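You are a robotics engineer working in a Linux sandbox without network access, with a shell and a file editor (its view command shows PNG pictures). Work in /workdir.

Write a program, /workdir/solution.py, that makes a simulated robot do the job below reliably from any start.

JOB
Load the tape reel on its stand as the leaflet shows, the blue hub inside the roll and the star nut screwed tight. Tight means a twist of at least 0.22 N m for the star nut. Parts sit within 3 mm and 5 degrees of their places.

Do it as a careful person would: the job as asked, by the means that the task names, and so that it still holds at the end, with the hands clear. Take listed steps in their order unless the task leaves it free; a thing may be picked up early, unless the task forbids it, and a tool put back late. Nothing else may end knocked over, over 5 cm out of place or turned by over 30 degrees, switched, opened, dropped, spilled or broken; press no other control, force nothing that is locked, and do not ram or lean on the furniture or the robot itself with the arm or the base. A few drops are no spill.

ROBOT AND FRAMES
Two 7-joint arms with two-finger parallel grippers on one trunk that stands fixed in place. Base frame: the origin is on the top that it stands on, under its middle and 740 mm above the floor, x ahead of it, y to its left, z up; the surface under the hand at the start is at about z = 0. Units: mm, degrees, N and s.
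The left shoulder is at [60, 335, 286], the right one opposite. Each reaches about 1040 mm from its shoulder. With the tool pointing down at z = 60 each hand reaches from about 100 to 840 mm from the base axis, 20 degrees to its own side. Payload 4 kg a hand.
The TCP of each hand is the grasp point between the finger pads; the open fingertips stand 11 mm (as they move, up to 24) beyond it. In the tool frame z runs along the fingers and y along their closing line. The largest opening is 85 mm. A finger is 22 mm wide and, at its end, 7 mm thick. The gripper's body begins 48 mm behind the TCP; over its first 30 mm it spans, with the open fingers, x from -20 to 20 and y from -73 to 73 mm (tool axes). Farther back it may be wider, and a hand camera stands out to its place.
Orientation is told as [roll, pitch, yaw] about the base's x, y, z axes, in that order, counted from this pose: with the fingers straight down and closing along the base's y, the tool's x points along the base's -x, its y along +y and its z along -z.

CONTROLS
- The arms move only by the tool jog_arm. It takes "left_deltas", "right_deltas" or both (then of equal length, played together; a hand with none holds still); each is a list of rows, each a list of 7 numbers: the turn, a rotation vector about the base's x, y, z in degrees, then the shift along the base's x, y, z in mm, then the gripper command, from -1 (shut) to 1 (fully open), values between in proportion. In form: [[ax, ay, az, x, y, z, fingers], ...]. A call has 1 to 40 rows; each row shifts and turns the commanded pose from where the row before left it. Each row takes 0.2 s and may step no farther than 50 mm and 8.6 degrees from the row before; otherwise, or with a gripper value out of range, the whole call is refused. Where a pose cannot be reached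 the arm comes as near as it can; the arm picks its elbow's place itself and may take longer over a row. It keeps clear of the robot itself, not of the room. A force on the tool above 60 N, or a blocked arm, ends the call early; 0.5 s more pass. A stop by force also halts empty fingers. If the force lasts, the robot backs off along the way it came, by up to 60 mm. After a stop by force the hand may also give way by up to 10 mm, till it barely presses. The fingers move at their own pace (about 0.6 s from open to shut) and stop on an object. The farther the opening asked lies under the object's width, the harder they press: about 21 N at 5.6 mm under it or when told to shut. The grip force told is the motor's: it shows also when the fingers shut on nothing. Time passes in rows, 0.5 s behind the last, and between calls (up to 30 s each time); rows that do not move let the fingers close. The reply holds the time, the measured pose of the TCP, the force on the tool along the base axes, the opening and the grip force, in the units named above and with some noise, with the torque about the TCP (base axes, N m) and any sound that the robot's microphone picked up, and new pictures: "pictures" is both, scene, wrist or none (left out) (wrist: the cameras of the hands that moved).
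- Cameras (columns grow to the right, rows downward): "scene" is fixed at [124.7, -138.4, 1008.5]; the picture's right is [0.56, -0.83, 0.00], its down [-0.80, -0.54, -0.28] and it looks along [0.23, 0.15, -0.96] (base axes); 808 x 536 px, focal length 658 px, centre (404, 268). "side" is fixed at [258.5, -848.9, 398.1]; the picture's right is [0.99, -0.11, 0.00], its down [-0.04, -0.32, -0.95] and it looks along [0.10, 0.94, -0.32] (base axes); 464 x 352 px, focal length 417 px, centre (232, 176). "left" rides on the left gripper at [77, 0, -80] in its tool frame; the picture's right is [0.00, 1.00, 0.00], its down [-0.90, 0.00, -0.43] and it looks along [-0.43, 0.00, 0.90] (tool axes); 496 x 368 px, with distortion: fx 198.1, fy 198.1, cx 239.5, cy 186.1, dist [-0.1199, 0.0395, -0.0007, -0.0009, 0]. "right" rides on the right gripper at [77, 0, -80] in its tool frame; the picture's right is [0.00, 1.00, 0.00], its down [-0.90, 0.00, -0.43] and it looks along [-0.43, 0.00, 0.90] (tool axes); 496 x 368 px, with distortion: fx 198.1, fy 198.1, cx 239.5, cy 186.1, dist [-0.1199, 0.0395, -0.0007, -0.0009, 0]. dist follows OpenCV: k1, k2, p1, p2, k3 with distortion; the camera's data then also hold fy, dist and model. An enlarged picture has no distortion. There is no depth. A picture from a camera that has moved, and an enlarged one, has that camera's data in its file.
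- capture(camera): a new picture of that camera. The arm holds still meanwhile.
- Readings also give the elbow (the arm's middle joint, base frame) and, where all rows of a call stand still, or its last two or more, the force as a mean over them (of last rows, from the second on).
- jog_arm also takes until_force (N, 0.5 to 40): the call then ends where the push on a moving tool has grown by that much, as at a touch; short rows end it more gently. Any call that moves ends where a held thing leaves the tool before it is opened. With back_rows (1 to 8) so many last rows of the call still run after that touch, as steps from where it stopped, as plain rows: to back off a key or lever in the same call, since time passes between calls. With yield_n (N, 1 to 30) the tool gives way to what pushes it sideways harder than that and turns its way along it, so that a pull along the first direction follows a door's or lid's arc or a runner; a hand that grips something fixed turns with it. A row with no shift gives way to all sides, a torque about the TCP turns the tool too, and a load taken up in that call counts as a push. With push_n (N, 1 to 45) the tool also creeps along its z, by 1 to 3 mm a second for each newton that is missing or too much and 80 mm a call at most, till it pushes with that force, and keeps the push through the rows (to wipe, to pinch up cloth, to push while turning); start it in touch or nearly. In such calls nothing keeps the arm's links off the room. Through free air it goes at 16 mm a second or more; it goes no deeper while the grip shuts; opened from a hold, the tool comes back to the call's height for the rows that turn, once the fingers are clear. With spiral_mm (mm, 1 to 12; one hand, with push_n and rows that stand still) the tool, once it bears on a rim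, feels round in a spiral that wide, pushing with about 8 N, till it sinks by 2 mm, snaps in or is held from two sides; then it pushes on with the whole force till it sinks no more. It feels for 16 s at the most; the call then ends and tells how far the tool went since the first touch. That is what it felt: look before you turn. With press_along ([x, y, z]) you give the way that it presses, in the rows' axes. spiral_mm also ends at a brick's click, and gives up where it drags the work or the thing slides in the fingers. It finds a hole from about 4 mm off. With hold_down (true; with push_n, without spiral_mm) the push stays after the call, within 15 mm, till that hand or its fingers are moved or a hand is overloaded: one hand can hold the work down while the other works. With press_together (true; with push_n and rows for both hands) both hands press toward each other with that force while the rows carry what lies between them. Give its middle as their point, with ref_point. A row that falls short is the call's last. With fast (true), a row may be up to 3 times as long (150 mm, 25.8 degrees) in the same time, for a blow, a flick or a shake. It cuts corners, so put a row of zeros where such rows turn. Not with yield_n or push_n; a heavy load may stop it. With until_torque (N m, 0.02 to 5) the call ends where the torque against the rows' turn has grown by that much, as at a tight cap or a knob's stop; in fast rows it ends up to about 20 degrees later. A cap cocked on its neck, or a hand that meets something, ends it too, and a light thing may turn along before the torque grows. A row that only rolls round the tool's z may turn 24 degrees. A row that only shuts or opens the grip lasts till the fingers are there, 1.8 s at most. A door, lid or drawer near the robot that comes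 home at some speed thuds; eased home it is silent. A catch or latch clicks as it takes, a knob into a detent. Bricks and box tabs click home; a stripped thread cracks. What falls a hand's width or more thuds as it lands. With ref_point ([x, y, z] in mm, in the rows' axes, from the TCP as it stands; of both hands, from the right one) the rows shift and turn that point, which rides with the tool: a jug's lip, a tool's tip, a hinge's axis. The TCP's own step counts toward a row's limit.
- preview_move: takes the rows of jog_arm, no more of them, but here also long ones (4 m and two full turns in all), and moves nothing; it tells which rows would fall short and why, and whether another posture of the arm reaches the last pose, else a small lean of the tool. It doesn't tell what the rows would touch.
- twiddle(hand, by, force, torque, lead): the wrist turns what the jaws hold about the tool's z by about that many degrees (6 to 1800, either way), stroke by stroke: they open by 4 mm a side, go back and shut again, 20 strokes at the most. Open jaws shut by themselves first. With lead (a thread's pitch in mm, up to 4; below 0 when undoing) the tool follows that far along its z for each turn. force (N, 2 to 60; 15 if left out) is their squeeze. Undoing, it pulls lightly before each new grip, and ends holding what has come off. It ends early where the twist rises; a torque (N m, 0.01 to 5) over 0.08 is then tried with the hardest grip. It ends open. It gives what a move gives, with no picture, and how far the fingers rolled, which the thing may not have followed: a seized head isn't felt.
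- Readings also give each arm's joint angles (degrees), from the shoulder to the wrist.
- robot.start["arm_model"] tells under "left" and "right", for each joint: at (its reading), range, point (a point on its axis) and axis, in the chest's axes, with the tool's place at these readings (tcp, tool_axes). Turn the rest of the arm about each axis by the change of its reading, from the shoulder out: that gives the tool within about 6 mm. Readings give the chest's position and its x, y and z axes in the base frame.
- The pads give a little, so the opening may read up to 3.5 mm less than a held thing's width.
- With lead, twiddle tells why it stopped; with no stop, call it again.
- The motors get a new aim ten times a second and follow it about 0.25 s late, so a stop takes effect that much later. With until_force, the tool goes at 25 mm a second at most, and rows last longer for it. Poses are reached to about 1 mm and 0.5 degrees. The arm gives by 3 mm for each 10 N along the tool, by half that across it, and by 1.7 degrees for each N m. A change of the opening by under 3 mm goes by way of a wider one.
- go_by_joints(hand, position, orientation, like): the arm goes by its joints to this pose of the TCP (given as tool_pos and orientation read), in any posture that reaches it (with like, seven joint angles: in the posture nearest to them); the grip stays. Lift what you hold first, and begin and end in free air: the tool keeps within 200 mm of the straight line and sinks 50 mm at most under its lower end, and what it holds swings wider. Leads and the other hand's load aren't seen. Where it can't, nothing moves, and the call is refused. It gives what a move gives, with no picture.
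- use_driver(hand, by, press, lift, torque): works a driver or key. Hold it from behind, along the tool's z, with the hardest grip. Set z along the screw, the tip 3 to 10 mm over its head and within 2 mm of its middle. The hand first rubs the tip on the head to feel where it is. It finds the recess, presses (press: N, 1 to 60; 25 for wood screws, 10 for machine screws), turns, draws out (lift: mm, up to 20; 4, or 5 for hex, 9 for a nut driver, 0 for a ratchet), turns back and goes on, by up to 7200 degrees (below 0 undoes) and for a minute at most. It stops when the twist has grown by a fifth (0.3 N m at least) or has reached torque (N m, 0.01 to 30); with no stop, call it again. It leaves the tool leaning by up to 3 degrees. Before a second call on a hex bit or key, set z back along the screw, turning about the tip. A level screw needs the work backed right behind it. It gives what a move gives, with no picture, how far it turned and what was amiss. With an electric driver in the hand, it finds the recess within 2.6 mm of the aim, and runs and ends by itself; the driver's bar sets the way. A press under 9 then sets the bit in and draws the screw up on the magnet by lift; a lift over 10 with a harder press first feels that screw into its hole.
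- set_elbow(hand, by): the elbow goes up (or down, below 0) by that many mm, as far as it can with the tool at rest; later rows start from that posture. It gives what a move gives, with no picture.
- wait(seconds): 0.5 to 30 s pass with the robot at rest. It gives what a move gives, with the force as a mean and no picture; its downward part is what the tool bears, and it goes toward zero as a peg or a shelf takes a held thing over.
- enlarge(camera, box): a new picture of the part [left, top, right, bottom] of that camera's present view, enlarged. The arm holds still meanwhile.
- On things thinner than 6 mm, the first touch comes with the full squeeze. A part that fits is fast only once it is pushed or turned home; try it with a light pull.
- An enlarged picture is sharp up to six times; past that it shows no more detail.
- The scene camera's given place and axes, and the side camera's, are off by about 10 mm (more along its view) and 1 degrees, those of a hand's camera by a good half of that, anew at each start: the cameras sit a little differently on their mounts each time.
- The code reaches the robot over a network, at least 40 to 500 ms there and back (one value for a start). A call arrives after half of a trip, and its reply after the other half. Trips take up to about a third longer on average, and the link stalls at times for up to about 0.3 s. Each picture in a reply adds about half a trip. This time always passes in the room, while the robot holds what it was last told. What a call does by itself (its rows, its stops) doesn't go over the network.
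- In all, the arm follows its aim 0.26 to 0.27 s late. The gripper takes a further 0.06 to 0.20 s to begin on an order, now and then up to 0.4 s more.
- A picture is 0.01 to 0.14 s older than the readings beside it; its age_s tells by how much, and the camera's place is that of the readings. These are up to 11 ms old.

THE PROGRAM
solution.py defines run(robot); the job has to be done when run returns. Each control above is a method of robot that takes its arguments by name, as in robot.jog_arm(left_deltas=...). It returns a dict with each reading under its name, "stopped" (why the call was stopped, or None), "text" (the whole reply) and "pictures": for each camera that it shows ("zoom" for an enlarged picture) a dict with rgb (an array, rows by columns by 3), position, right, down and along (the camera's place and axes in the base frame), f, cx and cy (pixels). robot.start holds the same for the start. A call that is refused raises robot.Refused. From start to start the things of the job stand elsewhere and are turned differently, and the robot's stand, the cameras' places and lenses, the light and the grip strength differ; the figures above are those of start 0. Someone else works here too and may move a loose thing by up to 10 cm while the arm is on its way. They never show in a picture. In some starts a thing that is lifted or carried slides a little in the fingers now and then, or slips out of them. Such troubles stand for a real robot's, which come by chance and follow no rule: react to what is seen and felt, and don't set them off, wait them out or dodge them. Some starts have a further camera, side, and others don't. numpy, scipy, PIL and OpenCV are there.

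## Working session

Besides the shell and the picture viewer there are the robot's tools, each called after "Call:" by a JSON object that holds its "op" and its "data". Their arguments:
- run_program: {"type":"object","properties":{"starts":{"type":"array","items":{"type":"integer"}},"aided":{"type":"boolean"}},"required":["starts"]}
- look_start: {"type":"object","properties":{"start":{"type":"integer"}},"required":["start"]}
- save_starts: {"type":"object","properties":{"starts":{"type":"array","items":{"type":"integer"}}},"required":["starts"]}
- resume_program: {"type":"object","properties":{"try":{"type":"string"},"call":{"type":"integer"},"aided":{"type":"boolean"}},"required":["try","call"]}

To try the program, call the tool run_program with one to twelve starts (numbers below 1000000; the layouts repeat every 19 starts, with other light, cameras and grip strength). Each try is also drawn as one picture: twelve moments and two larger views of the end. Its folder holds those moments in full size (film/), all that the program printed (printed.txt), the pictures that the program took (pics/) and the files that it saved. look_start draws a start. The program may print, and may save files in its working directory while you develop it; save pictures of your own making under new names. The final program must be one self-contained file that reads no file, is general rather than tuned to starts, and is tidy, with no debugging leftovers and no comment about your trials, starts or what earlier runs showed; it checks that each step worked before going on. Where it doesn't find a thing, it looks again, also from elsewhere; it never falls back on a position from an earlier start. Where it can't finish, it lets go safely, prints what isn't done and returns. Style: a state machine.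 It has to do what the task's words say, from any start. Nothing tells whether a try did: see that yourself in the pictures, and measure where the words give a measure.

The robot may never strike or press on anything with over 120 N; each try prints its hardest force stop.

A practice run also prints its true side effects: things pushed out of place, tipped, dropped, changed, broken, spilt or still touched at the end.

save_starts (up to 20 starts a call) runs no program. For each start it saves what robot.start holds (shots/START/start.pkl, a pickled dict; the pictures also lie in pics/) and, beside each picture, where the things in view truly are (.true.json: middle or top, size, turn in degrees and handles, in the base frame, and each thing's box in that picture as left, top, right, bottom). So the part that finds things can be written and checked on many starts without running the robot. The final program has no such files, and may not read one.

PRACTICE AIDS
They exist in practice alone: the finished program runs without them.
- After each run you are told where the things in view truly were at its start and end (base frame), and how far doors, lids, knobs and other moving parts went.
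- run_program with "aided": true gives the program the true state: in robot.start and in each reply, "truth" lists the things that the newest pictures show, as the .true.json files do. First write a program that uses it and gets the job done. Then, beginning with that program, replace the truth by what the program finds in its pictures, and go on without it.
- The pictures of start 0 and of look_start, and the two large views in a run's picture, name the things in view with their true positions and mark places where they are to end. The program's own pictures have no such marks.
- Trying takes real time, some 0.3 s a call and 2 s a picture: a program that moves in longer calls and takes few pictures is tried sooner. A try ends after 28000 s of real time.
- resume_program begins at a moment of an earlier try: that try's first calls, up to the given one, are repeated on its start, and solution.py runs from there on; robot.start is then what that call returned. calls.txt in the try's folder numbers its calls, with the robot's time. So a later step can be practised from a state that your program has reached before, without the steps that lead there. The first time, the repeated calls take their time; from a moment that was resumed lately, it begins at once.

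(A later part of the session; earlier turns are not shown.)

```bash
cd /workdir && cat w/p2.py && cat w/dev.py
```

```text
# ----------------------------------------------------------------------- motion

UPPER_ARM, FOREARM, WRIST_TO_TCP = 420.8, 314.4, 309.5
WRIST_RANGE = (268.0, 690.0)                    # level distance from the shoulder
SHUT, OPEN = 0.0, 85.0
PARK_Z, TRAVEL_Z, LOOK_Z = 390.0, 320.0, 145.0


class Trouble(Exception):
    """A step did not work out; resume is the state to go on with, where that is plain."""

    def __init__(self, text, resume=None):
        super().__init__(text)
        self.resume = resume


class Arm:
    """One arm with its gripper and camera.

    The wrist can't turn through the yaw that puts the camera toward the shoulder, so yaws are
    kept between the arm's heading and the heading plus 360 degrees. The lean is a turn about the
    closing line that points the fingers toward the camera's side.
    """

    def __init__(self, robot, side):
        self.robot, self.side = robot, side
        self.sign = 1 if side == "left" else -1
        self.shoulder = np.array([60.0, 333.0 * self.sign, 286.0])
        self.mount = np.zeros(6)
        self.bias = np.zeros(3)         # from the tool's readings to the camera's
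        self.spindle = None             # where this arm's camera puts it
        self.opening = OPEN
        self.read(robot.start, trust=1.0)

    def read(self, reply, trust=0.3):
        """Take in the readings, and draw the believed commanded pose toward the measured one."""
        def get(name):
            return np.array(reply[f"{self.side}_{name}"], float)

        self.position, self.force, self.torque = get("tool_pos") + self.bias, get("contact_force"), get("ft_torque")
        roll, lean, yaw = get("orientation")
        self.axes = hand_axes(yaw, lean, roll)
        self.gap, self.elbow = float(get("finger_gap")), get("elbow")
        self.stopped = reply.get("stopped")
        if trust == 1.0 or self.stopped:
            self.aim, self.aim_axes = self.position.copy(), self.axes.copy()
            self.yaw, self.lean = self.facing(self.position, yaw), float(lean)
        else:
            self.aim = self.aim + trust * (self.position - self.aim)
            slip = Rotation.from_matrix(self.axes @ self.aim_axes.T).as_rotvec(degrees=True)
            self.aim_axes = turn(trust * slip) @ self.aim_axes
        return reply

    def heading(self, xy):
        return azimuth(np.asarray(xy)[:2] - self.shoulder[:2])

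    def facing(self, xy, yaw):
        """The same yaw, counted within the wrist's range at that place."""
        return self.heading(xy) + (yaw - self.heading(xy)) % 360

    def easy_yaw(self, xy, margin=70.0):
        """The yaw nearest to the present one that is within margin of the wrist's middle there."""
        middle = self.heading(xy) + 180
        return float(np.clip(self.yaw, middle - margin, middle + margin))

    def reaches(self, xy, yaw, lean):
        wrist = np.asarray(xy)[..., :2] + WRIST_TO_TCP * np.sin(np.radians(lean)) * unit(yaw)
        radius = apart(wrist, self.shoulder)
        return (radius >= WRIST_RANGE[0]) & (radius <= WRIST_RANGE[1])

    def least_lean(self, xy, yaw):
        """The smallest lean with which the hand gets to a place, or None."""
        return next((lean for lean in sorted(range(-40, 57, 2), key=abs) if self.reaches(xy, yaw, lean)), None)

    def limbs(self):
        """Points along the arm, from its foot to the hand."""
        joints = [at(self.shoulder, 0), self.shoulder, self.elbow, self.position + self.axes[:, 2] * WRIST_TO_TCP, self.position]
        return np.vstack([np.linspace(a, b, 14) for a, b in zip(joints, joints[1:])])

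    def posture(self, position, yaw):
        """Joint angles for an upright hand, with the elbow straight over the line to the wrist."""
        wrist = position + (0, 0, WRIST_TO_TCP) - self.shoulder
        span = norm(wrist)

        def angle(a, b, opposite):
            return np.degrees(np.arccos(np.clip((a * a + b * b - opposite ** 2) / (2 * a * b), -1, 1)))

        upper = np.degrees(np.arctan2(norm(wrist[:2]), wrist[2])) - angle(UPPER_ARM, span, FOREARM)
        elbow = 180 - angle(UPPER_ARM, FOREARM, span)
        heading = azimuth(wrist)
        return [-self.sign * heading, upper, 0.0, elbow, 0.0, 180 - upper - elbow,
                self.sign * (180 - (yaw - heading) % 360)]

    def jog(self, rows, trust=0.3, **options):
        rows = [[float(x) for x in row] + [self.opening / 42.5 - 1] for row in rows]
        return self.read(self.robot.jog_arm(**{f"{self.side}_deltas": rows}, **options), trust)

    def move(self, position, yaw=None, lean=None, step=30.0, feel=None, again=True):
        """Go straight to a pose. With feel (N), stop at a touch and return True if there was one."""
        position, origin = np.asarray(position, float), self.aim.copy()
        yaws = (self.yaw, self.yaw if yaw is None else yaw)
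        leans = (self.lean, self.lean if lean is None else lean)
        swing = np.hypot(yaws[1] - yaws[0], leans[1] - leans[0])
        count = int(np.ceil(max(norm(position - origin) / step, swing / 7, 1)))
        speeds = np.r_[0.3, 0.7, np.ones(count - 2), 0.7, 0.3, 0] if step >= 10 and count >= 3 else np.ones(count)
        shares = np.cumsum(speeds) / speeds.sum()
        for first in range(0, len(shares), 40):
            rows = []
            for share in shares[first:first + 40]:
                self.yaw, self.lean = np.interp(share, (0, 1), yaws), np.interp(share, (0, 1), leans)
                place, axes = origin + share * (position - origin), hand_axes(self.yaw, self.lean)
                rotvec = Rotation.from_matrix(axes @ self.aim_axes.T).as_rotvec(degrees=True)
                rows.append([*(rotvec * min(1, 8.5 / max(norm(rotvec), 1e-6))), *(place - self.aim)])
                self.aim, self.aim_axes = place, turn(rows[-1][:3]) @ self.aim_axes
            reply = self.jog(rows, **({"until_force": feel} if feel else {}))
            if self.stopped:
                log("stop", self.stopped, self.position, self.force, self.torque, self.gap)  # dev
                if feel:
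                    return True
                raise Trouble(f"the {self.side} arm was stopped: {self.stopped}")
        if norm(self.position - position) > 10:
            log("short", position, reply["text"])  # dev
            if not again:
                self.read(reply, trust=1.0)
                raise Trouble(f"the {self.side} arm fell short of {position.round()}")
            self.read(self.robot.set_elbow(hand=self.side, by=200), trust=1.0)
            return self.move(position, yaws[1], leans[1], step, feel, again=False)
        return False

    def to_height(self, z, **options):
        return self.move(at(self.aim, z), **options)

    def settle(self, position, across=0.6, height=1.0, **options):
        """Go to a place and correct until the measured pose is that close to it."""
        touched = self.move(position, **options)
        for _ in range(4):
            error = position - self.position
            if touched or (norm(error[:2]) < across and abs(error[2]) < height):
                break
            touched = self.move(self.aim + 0.75 * error, **options)
        return touched

    def circle_down(self, centre, radius, depth, feel):
        """Wind round an upright line while sinking slowly from a point on it, until a touch."""
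        steps = np.arange(1, 33)
        path = centre + at(radius * np.minimum(steps / 4, 1)[:, None] * unit(45 * steps), -depth * steps / 32)
        shifts = np.diff(np.vstack([self.aim, path]), axis=0)
        self.aim = path[-1]
        self.jog(np.c_[np.zeros((32, 3)), shifts], until_force=feel)

    def swing_to(self, position, yaw):
        """Go through free air by the joints, which also sets the elbow upright."""
        try:
            reply = self.robot.go_by_joints(hand=self.side, position=position.tolist(),
                                            orientation=[0.0, 0.0, float((yaw + 180) % 360 - 180)],
                                            like=[float(q) for q in self.posture(position, yaw)])
        except self.robot.Refused:
            self.move(position, self.facing(position, yaw), 0.0)
            return
        self.read(reply, trust=1.0)
        if self.stopped or norm(self.position - position) > 10:
            raise Trouble(f"the {self.side} arm didn't get to {position.round()}")

    def raise_elbow(self):
        """Bring the elbow back up if it has drifted sideways, where a wall may be."""
        if abs((self.elbow - self.shoulder)[:2] @ unit(self.heading(self.position) + 90)) > 70:
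            log("elbow", self.elbow)  # dev
            self.read(self.robot.set_elbow(hand=self.side, by=200), trust=0.0)
            log("   ->", self.elbow)  # dev

    def grip(self, opening):
        self.opening = opening
        self.jog([[0] * 6], trust=0.0)

    def look(self):
        return View(self.robot.capture(camera=self.side)["pictures"][self.side], self.mount, self.gap)

    def look_closely(self, point, radius, posts=()):
        """An enlarged picture of what lies within radius of a point, perhaps behind some posts."""
        right, down, along = (self.axes @ CAMERA_AXES).T
        camera = Camera(dict(self.robot.start["pictures"][self.side], right=right, down=down, along=along,
                             position=self.position + self.axes @ CAMERA_PLACE), self.mount)
        half = np.clip(radius * camera.scale(point) / camera.size[1], 1 / 12, 0.49) * camera.size
        middle = np.clip(camera.project(point), half + 1, camera.size - half - 1)
        box = [int(round(x)) for x in (*(middle - half), *(middle + half))]
        view = View(self.robot.enlarge(camera=self.side, box=box)["pictures"]["zoom"], self.mount, self.gap)
        view.posts = posts
        return view


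def hand_points(opening):
    """Points on the outside of the fingers, the gripper and its camera, in the hand's frame."""
    tips = fingertips(opening)
    levels = [(11, opening / 2 + 7, -tips), (11, opening / 2 + 16, 22 - tips), (20, opening / 2 + 33, 44 - tips),
              (20, 73, 48), (40, 73, 80)]
    points = [(x * a, y * b, z) for x, y, z in levels for a in (-1, 1) for b in (-1, -0.5, 0, 0.5, 1)]
    return np.array(points + [(x, y, 71) for x in (-100, -84, -67, 55) for y in (-20, 0, 20)], float)


# -------------------------------------------------------------------- the table

def clearance(points, post):
    xy, radius, top = post
    return np.maximum(apart(points, xy) - radius, points[:, 2] - top).min()


class Table:
    """What is known of the table: the stand, the loose parts, the bare top and the tall things."""

    PITCH = 5.0
    GRID = ground_grid((450, 50), 650, PITCH)
    ROBOT_FEET = np.array([(0.0, 0.0), (60.0, 333.0), (60.0, -333.0)])

    def __init__(self):
        self.stand = None
        self.loaded = []
        self.places = {}
        self.bare = np.zeros(self.GRID.shape[:2], bool)
        self.to_tall = np.full(self.GRID.shape[:2], 500.0)

    def chart(self, view):
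        """Learn the bare top and the distance to large things, such as the leaflet, from an overview."""
        def disc(radius):
            return (apart(ground_grid((0, 0), radius, self.PITCH), (0, 0)) <= radius).astype(np.uint8)

        colours = view.colours(at(self.GRID, 0))
        self.bare |= colours["table"] > 0
        things = np.uint8(colours["neutral"] + colours["red"] + colours["cork"] + colours["blue"] > 0)
        tall = cv2.morphologyEx(cv2.morphologyEx(things, cv2.MORPH_CLOSE, disc(10)), cv2.MORPH_OPEN, disc(80))
        outside, inside = (cv2.distanceTransform(mask, cv2.DIST_L2, 5) for mask in (1 - tall, tall))
        self.to_tall = np.minimum(self.PITCH * (outside - inside), 500)

    def read_map(self, image, xy):
        index = np.round((np.asarray(xy)[..., :2] - self.GRID[0, 0]) / self.PITCH).astype(int)
        index = np.clip(index, 0, len(image) - 1)
        return image[index[..., 0], index[..., 1]]

    def sightings(self, view, part, centre, half):
        """Where a picture seems to show the part, leaving out the robot and the other things."""
        for score, xy in find_part(view, part, centre, half):
            on_other = any(apart(xy, place) < other.radius for other, place in self.places.items()
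                           if other.radius > part.radius + 5)
            if (not on_other and apart(xy, self.stand) > 62 and xy[0] > 0
                    and apart(xy, self.ROBOT_FEET).min() > 80 and self.read_map(self.to_tall, xy) > -10):
                yield score, xy

    def note(self, view, centre, half):
        """Bring the places of the loose parts up to date with a picture."""
        for part in sorted(set(ORDER) - set(self.loaded), key=lambda part: (-part.radius, part.name)):
            for score, xy in self.sightings(view, part, centre, half):
                if score > 1.15 and apart(xy, self.places.get(part, xy)) < 140:
                    self.places[part] = xy
                    break

    def stack_radius(self):
        return max([SPINDLE_RADIUS] + [part.radius for part in self.loaded])

    def stack(self):
        """The spindle and what sits on it, as upright cylinders: (xy, radius, top)."""
        return [(self.stand, SPINDLE_RADIUS, SPINDLE_TOP)] + [(self.stand, part.radius, part.seat + part.face[2])
                                                              for part in self.loaded]

    def posts(self, but):
        """The stand, its load and the loose parts but one, as upright cylinders."""
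        posts = [(self.stand, norm(PLATE_HALF), SOCKET_Z)] + self.stack()
        for part, place in self.places.items():
            if part is not but:
                posts += [(place, part.radius, part.face[2]), (place, min(part.radius, 22), part.height)]
        return posts

    def crowding(self, points, but):
        """A cost that rises steeply as the points come near anything but that part."""
        gaps = [clearance(points, post) for post in self.posts(but)]
        gaps.append(np.min(self.read_map(self.to_tall, points) + np.minimum(points[:, 2], LEAFLET_TOP) / 2) - 15)
        return float(np.sum(np.clip(20 - np.array(gaps), 0, 40) ** 3) / 250)

    def height_over(self, part, start, end):
        """How high the part must be carried on the straight way between two places."""
        way = np.linspace(start[:2], end[:2], 40)
        tops = [top for xy, radius, top in self.posts(part) if apart(way, xy).min() < radius + part.radius + 6]
        return 10.0 + max(tops, default=0.0)

    def free_spots(self, part, near):
        """Places where the part may be set down and gripped again, the nearest first."""
        room = part.radius + 15
        spots = self.GRID[::2, ::2].reshape(-1, 2)
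        fine = (self.read_map(ring_mean(np.float32(self.bare), 0, room, self.PITCH), spots) > 0.7)
        fine &= (self.read_map(self.to_tall, spots) > room + 30) & (apart(spots, self.stand) < 400)
        fine &= self.read_map(cv2.dilate(np.uint8(self.bare), np.ones((5, 5))), spots) > 0
        for xy, radius, _ in self.posts(part):
            fine &= apart(spots, xy) > radius + max(room, 50)
        return spots[fine][np.argsort(apart(spots[fine], near))]


import pickle
_print=print
def print(*a): _print('[%d]'%SPY.n,*a); log('!!',*a)
np.set_printoptions(precision=2,suppress=True,linewidth=220)
KEY={CORK:'cork',GREY:'grey',ROLL:'roll',HUB:'hub',WHITE:'white',COLLAR:'collar',NUT:'nut'}
SPY=None; KEPT=[]
class Spy:
    def __init__(s,r):
        global SPY; SPY=s; s.r=r; s.start=r.start; s.Refused=r.Refused; s.n=0; s.t=0; s.truth={}
    def __getattr__(s,name):
        f=getattr(s.r,name)
        def g(**k):
            s.n+=1; o=f(**k); s.t=o.get('time_s',s.t)
            for t in o.get('truth') or []: s.truth[t['name']]=t
            for key in o:
                if 'sound' in key or 'heard' in key:
                    if o[key]: log('   sound',o[key])
            return o
        return g
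LOG=open('log.txt','w')
def log(*a): _print('[%d %.0fs]'%(SPY.n,SPY.t),*[x.replace('the force on the tool changed by as much as was asked; the commanded pose now lies on the row\'s line, as far along as the tool got','touch') if isinstance(x,str) else x for x in a],file=LOG,flush=True)
def truth(p):
    return [(t['centre'],t['yaw'],t.get('tilt')) for n,t in SPY.truth.items() if KEY[p] in n]
def keep(tag,part,view,pose,hand=False):
    a=[a for a in JOB.arms if a is JOB.arm][0]
    KEPT.append(dict(tag=tag,part=part.name,n=SPY.n,pic=view.picture,gap=view.gap,pose=np.array(pose),hand=hand,
        mount=a.mount,posts=view.posts,truth=truth(part)))
def keep_chart(t):
    im=np.dstack([t.bare*255,np.clip(128+t.to_tall,0,255),(t.to_tall<0)*255]).astype(np.uint8)[::-1,::-1]
    cv2.imwrite('chart.png',cv2.resize(im,None,fx=2,fy=2))
def dump():
    pickle.dump(KEPT,open('kept.pkl','wb'))

_init=Job.__init__
def _i(s,r):
    global JOB; JOB=s; _init(s,r)
Job.__init__=_i

_run=run
def run(robot):
    try: _run(robot)
    finally: dump()

def nudge(): return np.zeros(2)
```

```bash
cd /workdir && sed -n 1,330p w/p3.py
```

```text
# ---------------------------------------------------------------------- the job

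CARRY_OVER = SPINDLE_TOP + 9                    # height of a part's underside over the stand
SEAT_TOLERANCE = 3.5
PROBES = np.array([(0, 0), (0, 0), (2, 0), (-2, 0), (0, 1.5), (0, -1.5)])    # along the hand's x and y
STROKE = 120.0                                  # a turn that leaves the nut's lobes lying as before
SIGHT_LINE = np.linspace(CAMERA_PLACE, (0, 0, -20), 8)


class State(Enum):
    SURVEY = auto()
    FIND = auto()
    GRASP = auto()
    SET_DOWN = auto()
    CARRY = auto()
    THREAD = auto()
    SEAT = auto()
    SCREW = auto()
    VERIFY = auto()
    RECOVER = auto()
    FINISH = auto()
    DONE = auto()


class Job:
    """The state machine: each state is a method that returns the next state."""

    SETBACKS_PER_PART = 12

    def __init__(self, robot):
        self.robot = robot
        self.arms = [Arm(robot, "left"), Arm(robot, "right")]
        self.arm = None                 # the arm at work; the other one is parked
        self.table = Table()
        self.scene_shift = np.zeros(3)  # from the fixed camera's given place to its true one
        self.pose = None                # of the present part, where it lies
        self.hold = None                # of the present part in the hand's frame, while it is held
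        self.tight = False
        self.setbacks = 0

    @property
    def part(self):
        return ORDER[len(self.table.loaded)]

    def run(self):
        state = State.SURVEY
        while state is not State.DONE:
            if self.setbacks > self.SETBACKS_PER_PART:
                state = State.FINISH
            log("==", state.name, ORDER[min(len(self.table.loaded), 6)].name)  # dev
            try:
                state = getattr(self, state.name.lower())()
            except (Trouble, self.robot.Refused) as trouble:
                print(f"{state.name.lower()}: {trouble}")
                self.setbacks += 1
                state = State.DONE if state is State.FINISH else getattr(trouble, "resume", None) or State.RECOVER
        missing = [part.name for part in ORDER if part not in self.table.loaded]
        print("Not done: " + ", ".join(missing) if missing else "The reel is loaded and the star nut is tight.")

    # ---- arms

    def other(self, arm):
        return self.arms[arm is self.arms[0]]

    def parking(self, arm):
        y = 0.0 if self.table.stand is None else self.table.stand[1]
        return np.array([255, arm.sign * max(320, arm.sign * y + 265), PARK_Z])

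    def park(self, arm):
        place = self.parking(arm)
        if norm(arm.position - place) > 10:
            if arm is self.arm:
                self.over_stand(TRAVEL_Z)
            arm.to_height(PARK_Z)
            arm.swing_to(place, arm.heading(place) + 180)
        if arm is self.arm:
            self.arm = None

    def use(self, arm):
        if arm is not self.arm:
            if self.arm:
                self.park(self.arm)
            self.arm = arm
            self.over_stand(TRAVEL_Z)

    def over_stand(self, z, yaw=None):
        """Bring the empty hand upright over the stand."""
        arm, stand = self.arm, self.table.stand
        if arm.aim[2] < LOOK_Z - 5:
            arm.to_height(LOOK_Z)
        if arm.aim[2] < z and apart(arm.aim, stand) > 60:
            arm.move(at(stand, arm.aim[2]), arm.easy_yaw(stand), 0.0)
        arm.move(at(stand, z), arm.easy_yaw(stand) if yaw is None else yaw, 0.0)
        arm.raise_elbow()

    def plan(self, pose, arms):
        """The arm, yaw and lean with which the hand best gets at the present part."""
        part, table, choices = self.part, self.table, []
        points = hand_points(self.approach_opening())
        for arm in arms:
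            middle = arm.heading(pose) + 180
            first = middle - 120 + ((pose[5] - middle) % 60 if part is NUT else 0)
            for yaw in np.arange(first, middle + 121, 60 if part is NUT else 5):
                lean = arm.least_lean(pose, yaw)
                if lean is not None:
                    place, axes = self.grip_place(pose, yaw, lean), hand_axes(yaw, lean)
                    blind = min(clearance(place + SIGHT_LINE @ axes.T, post) for post in table.stack()) < 12
                    cost = (table.crowding(place + points @ axes.T, part) + 0.6 * abs(lean) + abs(yaw - middle) / 40
                            + 6 * blind + 3 * (arm is not self.arm)
                            + 100 * (apart(pose, self.parking(self.other(arm))) < 260))
                    choices.append((cost, arm, yaw, float(lean)))
        if not choices:
            raise Trouble(f"the {part.name} is out of reach")
        log("plan", [x.side if isinstance(x, Arm) else round(float(x), 1) for x in min(choices, key=lambda c: c[0])])  # dev
        return min(choices, key=lambda choice: choice[0])[1:]

    def approach_opening(self):
        return self.part.width + (-17 if self.part is ROLL else 17)

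    def grip_place(self, pose, yaw, lean):
        """The TCP for gripping the present part; leaning fingers meet it near their lower corner."""
        axes, tips = hand_axes(yaw, lean), fingertips(self.part.width)
        along = 0.0 if self.part is ROLL else np.clip(lean / 25, -1, 1) * 8
        corner = axes @ (11 * np.sign(lean), 0, -tips)
        return at(pose[:2] - (axes @ (along, 0, -tips))[:2], pose[2] + self.part.tip - corner[2])

    def look_at_part(self, place, margin=14.0):
        """A close picture of the present part, whose underside is at or near place."""
        return self.arm.look_closely(place[:3] + (0, 0, self.part.height / 2), self.part.radius + margin, self.table.stack())

    def locate_again(self, pose, least):
        """The present part's pose from where the hand is now, or None if it no longer lies near pose."""
        view = self.look_at_part(pose)
        if in_sight(view, self.part, pose) < 0.4:
            log("hidden", in_sight(view, self.part, pose))  # dev
            return pose
        pose, share = locate(view, self.part, pose, pose[2])
        log("again", pose, round(share, 2), truth(self.part))  # dev
        keep("low", self.part, view, pose)  # dev
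        return pose if share > least else None

    # ---- the held part

    def held_place(self):
        return self.arm.position + self.arm.axes @ self.hold[:3]

    def tcp_for(self, xy, z, yaw=None):
        """The TCP that puts the held part, level, at a place."""
        return at(xy, z) - hand_axes(self.arm.yaw if yaw is None else yaw, -self.hold[4]) @ self.hold[:3]

    def bring(self, xy, z, yaw=None, **options):
        touched = self.arm.move(self.tcp_for(xy, z, yaw), yaw, -self.hold[4], **options)
        if not self.fingers_hold():
            raise Trouble(f"the {self.part.name} is no longer between the fingers")
        return touched

    def fingers_hold(self):
        return abs(self.arm.gap - self.part.width) < 6.5

    def measure_hold(self):
        """See how the part lies in the fingers now: it may have sunk between them, or also turned."""
        part, view = self.part, self.look_at_part(self.held_place(), 16).from_hand()
        sinks = np.arange(-14, 5, 1.0)
        sunk, sunk_share = match_outline(view, part, self.hold, (0, 0, sinks, 0, 0, 0), (0, 1, 5, 0, 0, 0))
        changes = (np.arange(-14, 15, 2), 0, sinks[::3], 0, np.arange(-30, 31, 6), 0)
        turned, share = match_outline(view, part, self.hold, changes, (8, 1, 6, 1, 15, 5 * (part in (NUT, WHITE))))
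        log("hold sunk", sunk - self.hold, round(sunk_share, 2), "turned", turned - self.hold, round(share, 2), truth(part), self.held_place())  # dev
        keep("hold", part, view, sunk, True)  # dev
        if max(share, sunk_share) < 0.55:
            raise Trouble(f"the {part.name} isn't seen in the fingers")
        self.hold = sunk if sunk_share > share - 0.15 else turned

    def lift_off(self):
        """Draw the held part gently up from the spindle, if it is on it."""
        here = self.held_place()
        if apart(here, self.arm.spindle) < 20 and here[2] < CARRY_OVER - 2:
            self.arm.to_height(self.arm.aim[2] + CARRY_OVER - here[2], step=4, feel=15)
            if self.held_place()[2] < SPINDLE_TOP + 2:
                self.let_go()
                raise Trouble(f"the {self.part.name} sticks on the spindle", State.VERIFY)

    def carry_low(self, xy):
        """Take the held part to a place, no higher than the things on the way ask for."""
        here, stand = self.held_place(), self.table.stand
        short = self.table.stack_radius() + self.part.radius + 8 - apart(here, stand)
        if short > 0 and here[2] < 8:
            self.bring(here, here[2] + 4)
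            here = at(here[:2] + short * unit(azimuth(here[:2] - stand[:2])), here[2] + 4)
            self.bring(here, here[2], step=5, feel=5)
        if apart(here, xy) > 20:
            z = max(self.table.height_over(self.part, here, xy), here[2])
            self.bring(here, z)
            self.bring(xy, z)

    def lower_to(self, xy, z, feel=3.0):
        """Lower the held part, at last slowly, till it bears on something: its height then, or None."""
        touched = self.held_place()[2] > z + 6 and self.bring(xy, z + 4, step=4, feel=feel + 1.5)
        return self.held_place()[2] if touched or self.bring(xy, z - 5, step=0.8, feel=feel) else None

    def let_go(self):
        self.arm.grip(self.approach_opening())
        self.hold = None
        if self.arm.to_height(self.arm.aim[2] + 25, step=5, feel=8):
            raise Trouble("the fingers caught on something")
        self.arm.to_height(max(LOOK_Z, self.arm.aim[2]))
        self.arm.grip(OPEN)

    def first_stroke_yaw(self):
        return self.arm.heading(self.arm.spindle) + 180 + STROKE / 2

    def start_thread(self):
        """Turn the nut on without letting go of it, and tell by a light pull whether the thread took."""
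        arm, start = self.arm, self.arm.yaw
        log("engage", self.held_place() - at(arm.spindle, 0), arm.force, arm.torque)  # dev
        arm.jog([[0, 0, -STROKE / 15, 0, 0, 0]] * 15, trust=1.0, push_n=4, until_torque=0.25)
        log("turned", arm.stopped, self.held_place() - at(arm.spindle, 0), arm.force, arm.torque, arm.yaw - start, truth(NUT))  # dev
        if arm.stopped:
            arm.move(arm.aim, start + 10)
            return False
        held = arm.to_height(arm.aim[2] + 6, step=0.5, feel=8)
        log("pulled", held, self.held_place() - at(arm.spindle, 0), arm.force, arm.torque, truth(NUT))  # dev
        return held and self.fingers_hold()

    # ---- states

    def survey(self):
        """Find the stand, set both hand cameras right by its screws, and chart the table."""
        def stand_in(view):
            stand = find_stand(view, (450, 50), 330)
            return stand if stand[3] > 0.68 else None

        table = self.table
        if table.stand is None:
            table.stand = stand_in(View(self.robot.start["pictures"]["scene"]))
        views = self.overview()
        seen = stand_in(views[0])
        for view in views:
            table.stand = stand_in(view) if table.stand is None else table.stand
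        if table.stand is None:
            raise Trouble("the stand isn't seen")
        for arm, view in zip(self.arms[::-1], views[:0:-1]):
            if arm.spindle is None:
                self.use(arm)
                self.calibrate_camera()
            view.remount(arm.mount)
        if seen is not None:
            self.scene_shift = self.scene_shift + at(table.stand[:2] - seen[:2], 0)
            views[0].position = views[0].given[0] + self.scene_shift
        table.chart(views[0])
        for view in views:
            table.note(view, table.stand, 520)
            log("places", {p.name[:6]: [int(v) for v in x] for p, x in table.places.items()})  # dev
        keep_chart(table)  # dev
        return State.FIND

    def overview(self):
        """Park both hands and take the pictures of the fixed camera and of each hand."""
        for arm in sorted(self.arms, key=lambda arm: arm is not self.arm):
            self.park(arm)
        scene = View(self.robot.capture(camera="scene")["pictures"]["scene"])
        scene.position = scene.position + self.scene_shift
        for arm in self.arms:
            scene.blank(arm.limbs(), 62)
        return [scene] + [arm.look() for arm in self.arms]

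    def calibrate_camera(self):
        arm, stand = self.arm, self.table.stand
        middle = stand[2] + 90 * round((arm.heading(stand) + 180 - stand[2]) / 90)
        sightings, biases = [], []
        for z, swing in ((250, -90), (LOOK_Z, -90), (75, -90), (75, 0), (75, 90)):
            arm.move(at(stand, z), middle + swing, 0.0)
            view = arm.look_closely(at(stand, SOCKET_Z), 85 if sightings else 125)
            seen = find_stand(view, stand, 60, stand[2] + np.arange(-6, 7, 3))
            if not sightings:
                if seen[3] < 0.6:
                    self.table.stand = self.arm = None
                    raise Trouble(f"the {arm.side} camera doesn't see the stand")
                stand = seen
            sightings.append((view, find_sockets(view, seen)))
            biases.append(view.tcp - arm.position)
        arm.move(at(stand, LOOK_Z + 30), middle + 45)
        if sum(len(sockets) for _, sockets in sightings) >= 14:
            mount, fitted, misfit = calibrate(sightings, stand)
            log("calibrated", arm.side, mount, fitted, round(misfit, 2), np.mean(biases, 0), np.std(biases, 0))  # dev
            if misfit < 0.4:
                bias = np.mean(biases, 0)
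                arm.mount, arm.spindle, self.table.stand = mount, fitted[:2], fitted
                arm.bias, arm.aim, arm.position = arm.bias + bias, arm.aim + bias, arm.position + bias
                return
        raise Trouble(f"the {arm.side} camera doesn't make out the stand's screws")

    def lookouts(self):
        """Pictures of the whole table: from over the stand, from the parked hands and the fixed camera."""
        first = self.arm or self.arms[0]
        for arm in (first, self.other(first)):
            for swing in (0, -100, 100):
                self.use(arm)
                self.over_stand(TRAVEL_Z, arm.heading(self.table.stand) + 180 + swing)
                yield arm.look()
            if arm is first:
                yield from self.overview()

    def leads(self):
        """Places where the present part may lie, the likeliest first."""
        table, part, doubtful = self.table, self.part, []
        if part in table.places:
            yield table.places[part]
            table.places.pop(part, None)
        for view in self.lookouts():
            for score, xy in list(table.sightings(view, part, table.stand, 520))[:2]:
                log("lead", score, xy)  # dev
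                if score > 1.0:
                    yield xy
                else:
                    doubtful.append((score, xy))
        for _, xy in sorted(doubtful, key=lambda lead: -lead[0])[:4]:
            yield xy

    def find(self):
        """Look for the present part until a close picture shows it."""
        part, table = self.part, self.table
        for lead in self.leads():
            for _ in range(2):
                arm, yaw, lean = self.plan(np.r_[lead[:2], np.zeros(4)], self.arms)
                self.use(arm)
                arm.move(at(lead, LOOK_Z), yaw, lean)
                view = arm.look()
                view.posts = table.stack()
```

```bash
cd /workdir && sed -n '331,$p' w/p3.py; cat w/x_nut.py
```

```text
                table.note(view, lead, 190)
                places = [xy for score, xy in table.sightings(view, part, lead, 150) if score > 1.0]
                if not places or apart(places[0], lead) < 35:
                    break
                lead = places[0]
            for place in places[:2] or [lead]:
                view = self.look_at_part(at(place, 0), 0.15 * part.radius + 14)
                self.pose, share = locate(view, part, place)
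                log("found", self.pose, round(share, 2), truth(part))  # dev
                keep("find", part, view, self.pose)  # dev
                if share > (0.72 if places else 0.85):
                    table.places[part] = self.pose[:2]
                    return State.GRASP
        self.setbacks += 3
        raise Trouble(f"the {part.name} isn't seen anywhere")

    def grasp(self):
        """Come down on the part, looking once more on the way, and grip it."""
        part = self.part
        arm, yaw, lean = self.plan(self.pose, [self.arm])
        arm.opening = self.approach_opening()
        place = self.grip_place(self.pose, yaw, lean)
        arm.move(at(place, max(LOOK_Z, place[2] + 50)), yaw, lean)
        arm.raise_elbow()
        arm.to_height(min(arm.aim[2], place[2] + 75))
        if arm.move(place + (0, 0, part.height - part.tip + 14), step=5, feel=5):
            raise Trouble(f"the hand met something over the {part.name}")
        pose = self.locate_again(self.pose, 0.65)
        if pose is None or (part is NUT and abs((pose[5] - self.pose[5] + 30) % 60 - 30) > 8):
            raise Trouble(f"the {part.name} is no longer where it was")
        place = self.grip_place(pose, yaw, lean)
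        arm.move(at(place, arm.aim[2]))
        if arm.move(place + (0, 0, 3), step=4, feel=4) or arm.settle(place, 0.8, 0.8, step=1.5, feel=4):
            if arm.position[2] > place[2] + 1:
                raise Trouble(f"the fingers met something at the {part.name}")
        arm.grip(part.width if part is ROLL else SHUT)
        pose = self.locate_again(pose, 0.55) if self.fingers_hold() else None
        if pose is None:
            raise Trouble(f"the fingers didn't get the {part.name}")
        self.hold = np.r_[(pose[:3] - arm.position) @ arm.axes, 0, -lean, pose[5] - yaw]
        log("grip", self.hold, arm.gap)  # dev
        return State.SET_DOWN if abs(lean) > (0 if part is NUT else 12) else State.CARRY

    def set_down(self):
        """Put the held part on a free spot where an upright hand can grip it."""
        part, arm, table = self.part, self.arm, self.table
        self.setbacks += 1
        self.lift_off()
        spots = table.free_spots(part, self.held_place())
        radius = apart(spots, arm.shoulder)
        spots = spots[(radius > WRIST_RANGE[0] + 20) & (radius < WRIST_RANGE[1] - 20)
                      & arm.reaches(spots, arm.yaw, -self.hold[4]) & (apart(spots, self.parking(self.other(arm))) > 270)]
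        if not len(spots):
            raise Trouble(f"there is no free spot for the {part.name}")
        log("spot", spots[0])  # dev
        self.carry_low(spots[0])
        height = self.lower_to(spots[0], 0)
        log("set down at", height)  # dev
        if height is not None and height > 4:
            self.measure_hold()
            if self.held_place()[2] > 5:
                table.bare[apart(table.GRID, spots[0]) < part.radius + 15] = False
                raise Trouble(f"the {part.name} met something on its way down")
        table.places[part] = spots[0]
        self.let_go()
        return State.FIND

    def carry(self):
        """Take the part beside the stand, lift it and bring it over the spindle."""
        part, arm = self.part, self.arm
        self.lift_off()
        here, beside = self.held_place(), norm(PLATE_HALF) + part.radius + 10
        if here[2] < SOCKET_Z:
            self.carry_low(arm.spindle + min(apart(here, arm.spindle), beside) * unit(azimuth(here[:2] - arm.spindle)))
        self.bring(self.held_place(), CARRY_OVER)
        self.bring(arm.spindle, CARRY_OVER, self.first_stroke_yaw() if part is NUT else arm.easy_yaw(arm.spindle, 90))
        return State.THREAD

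    def thread(self):
        """Get the part onto what guides it, by sight and by feel."""
        part, arm = self.part, self.arm
        yaw = arm.yaw
        for probe in PROBES:
            self.measure_hold()
            if part is NUT and (abs(self.hold[4]) > 4 or norm(self.hold[:2]) > 2.5):
                raise Trouble("the star nut has turned in the fingers")
            xy = arm.spindle + arm.axes[:2, :2] @ probe
            xy = xy + nudge()  # dev
            above = max(self.held_place()[2], part.entry + 4)
            if apart(self.held_place(), xy) > 3 or self.held_place()[2] < above or abs(arm.yaw - yaw) > 5:
                self.bring(self.held_place(), above)
                self.bring(xy, above, yaw)
            if above > part.entry + 12:
                self.bring(xy, part.entry + 8, step=5, feel=4)
            self.bring(xy, part.entry + 4, step=3, feel=4)
            if apart(self.held_place(), xy) > 0.7:
                arm.settle(self.tcp_for(xy, part.entry + 4), 0.7, 2.0, step=2, feel=4)
            log("at entry", self.held_place() - at(arm.spindle, part.entry))  # dev
            touched = self.bring(xy, part.entry - 6, step=0.8, feel=3)
            if part is NUT:
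                if touched and self.start_thread():
                    self.let_go()
                    return State.VERIFY
            else:
                if touched and self.held_place()[2] > part.entry - 2.5:
                    log("mouth", self.held_place() - at(arm.spindle, part.entry))  # dev
                    arm.circle_down(self.tcp_for(xy, self.held_place()[2]), 1.3, 4.5, feel=7)
                    log("circled", arm.stopped, self.held_place() - at(arm.spindle, part.entry), arm.force)  # dev
                    touched = self.bring(self.held_place(), part.entry - 6, step=0.8, feel=4)
                if not touched or self.held_place()[2] < part.entry - 2.5:
                    return State.SEAT
            arm.to_height(arm.aim[2] + max(part.entry + 5 - self.held_place()[2], 3), step=2, feel=15)
        raise Trouble(f"the {part.name} doesn't go onto the spindle")

    def seat(self):
        """Slide the part down, giving way to the spindle, and let go once it bears at the right height."""
        part, arm = self.part, self.arm
        xy = (arm.spindle + self.held_place()[:2]) / 2
        for attempt, feel in enumerate((3.5, 4, 5, 6, 7, 8, 10, 12)):
            if not (arm.stopped and self.held_place()[2] < part.seat + 1) and self.lower_to(xy, part.seat, feel) is None:
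                raise Trouble(f"the {part.name} met nothing at its seat")
            log("bears at", self.held_place() - at(arm.spindle, 0), arm.force, arm.torque)  # dev
            if self.held_place()[2] > part.seat + SEAT_TOLERANCE and (attempt % 2 or self.held_place()[2] < part.seat + 14):
                self.measure_hold()
            here = self.held_place()
            if abs(here[2] - part.seat) < SEAT_TOLERANCE:
                self.let_go()
                return State.VERIFY
            if norm(arm.force[:2]) > 1.5:
                xy = here[:2] + 0.15 * arm.force[:2]
            else:
                arm.circle_down(self.tcp_for(here, here[2] + 1), 1.0, 4.5, feel=feel + 3)
                xy = self.held_place()[:2]
        raise Trouble(f"the {part.name} doesn't go down to its seat")

    def screw(self):
        """Run the nut down, stroke by stroke in the middle of the wrist's range, and try its twist."""
        arm = self.arm
        start = self.first_stroke_yaw()
        start += (self.pose[5] - start + 30) % 60 - 30
        place = self.grip_place(at(arm.spindle, NUT.seat + 1), start, 0.0)
        arm.opening = self.approach_opening() + 4
        arm.move(place + (0, 0, 35), start, 0.0)
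        if arm.settle(place, step=4, feel=5):
            raise Trouble("the fingers met something at the star nut")
        for _ in range(22):
            arm.raise_elbow()
            reply = arm.read(self.robot.twiddle(hand=arm.side, by=STROKE, lead=THREAD_PITCH, torque=TIGHT, force=15), trust=1.0)
            log("twiddle", reply["stopped"], arm.position, round(arm.yaw - start), arm.gap, reply["fingers rolled"], reply["strokes"], truth(NUT))  # dev
            if arm.stopped:
                break
            arm.move(place, start)
        arm.grip(SHUT)
        if self.fingers_hold():
            arm.jog([[0, 0, -0.5, 0, 0, 0]] * 30, trust=1.0, until_torque=TIGHT - 0.05)
            log("twist", arm.torque, arm.stopped, arm.gap, arm.yaw)  # dev
            self.tight = bool(arm.stopped) and self.fingers_hold()
        self.let_go()
        if not self.tight:
            raise Trouble("the star nut isn't tight", State.VERIFY)
        return State.VERIFY

    def verify(self):
        """See whether the part sits level, in the middle and at its height, and what to do if not."""
        part, arm = self.part, self.arm
        seat = np.r_[arm.spindle, part.seat, 0, 0, 0]
        self.over_stand(part.seat + 115, arm.yaw)
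        if part is not NUT or self.tight:
            view = self.look_at_part(seat)
            self.pose, share = locate(view, part, seat, part.seat)
            log("verify", self.pose - seat, round(share, 2), truth(part))  # dev
            keep("verify", part, view, self.pose)  # dev
            if share > 0.6 and apart(self.pose, seat) < 1.8:
                self.table.loaded.append(part)
                self.table.places.pop(part, None)
                self.setbacks = 0
                return State.FINISH if part is NUT else State.FIND
            if share > 0.75 and part is ROLL:
                raise Trouble("the tape roll is off the middle", State.GRASP)
        self.tight = False
        self.over_stand(SPINDLE_TOP + 115, arm.yaw)
        view = self.look_at_part(at(seat, (part.seat + SPINDLE_TOP) / 2), 14 + (SPINDLE_TOP - part.seat) / 2)
        self.pose, share = locate_on_spindle(view, part, seat)
        log("on spindle", self.pose - seat, round(share, 2), truth(part))  # dev
        keep("spindle", part, view, self.pose)  # dev
        if share < 0.7:
            raise Trouble(f"the {part.name} isn't on the spindle", State.FIND)
        if part is NUT:
            return State.SCREW
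        raise Trouble(f"the {part.name} isn't down on its seat", State.GRASP)

    def recover(self):
        """After a trouble: set down what is still held, else free the hand; then start on the part anew."""
        if self.table.stand is None or any(arm.spindle is None for arm in self.arms):
            return State.SURVEY
        if self.arm is None:
            return State.FIND
        if self.hold is not None:
            if self.fingers_hold():
                return State.SET_DOWN
            self.table.places[self.part] = self.held_place()[:2]
            log("LOST at", self.held_place(), self.arm.gap)  # dev
        at_spindle = apart(self.arm.position, self.arm.spindle) < 25 and self.arm.position[2] < LOOK_Z + 25
        self.let_go()
        log("now", self.arm.look() and truth(self.part))  # dev
        return State.VERIFY if at_spindle else State.FIND

    def finish(self):
        """Leave nothing in the hands, and take them clear."""
        if self.arm:
            if self.hold is not None and self.fingers_hold():
                self.arm.to_height(self.arm.aim[2] - self.held_place()[2] - 3, step=3, feel=4)
            if len(self.table.loaded) < len(ORDER):
                self.let_go()
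            self.park(self.arm)
        return State.DONE


def run(robot):
    robot = Spy(robot)  # dev
    Job(robot).run()

# experiment: the nut alone, with aim errors
def _survey_then_nut():
    old=Job.survey
    def survey(s):
        st=old(s); s.table.loaded=list(ORDER[:6]); s.table.stack=lambda:[(s.table.stand,6,100.5)]; s.table.stack_radius=lambda:6
        return st
    Job.survey=survey
_survey_then_nut()
OFF=[np.zeros(2)]
def nudge(): return OFF[0]
def _screw(s): raise SystemExit
_st=Job.start_thread
TRIALS=[(0,0),(1,0),(0,1.5),(-2,0),(0,-2.5),(3,0),(0,0),(-.7,.7)]
def start_thread(s):
    arm=s.arm; y0=arm.yaw
    ok=_st(s); arm.look(); log('TRIAL',OFF[0],ok,truth(NUT))
    if ok:
        arm.move(arm.aim,y0+20,step=4); 
        t=arm.to_height(arm.aim[2]+8,step=.5,feel=8); log('undone',t,s.held_place())
        if t: arm.move(arm.aim,y0+60,step=4); t=arm.to_height(arm.aim[2]+8,step=.5,feel=8); log('undone',t,s.held_place())
    TRIALS.pop(0)
    if not TRIALS:
        s.setbacks=99; raise Trouble('end')
    OFF[0]=np.array(TRIALS[0],float)
    return False
Job.start_thread=start_thread
PROBES=np.zeros((12,2))
```

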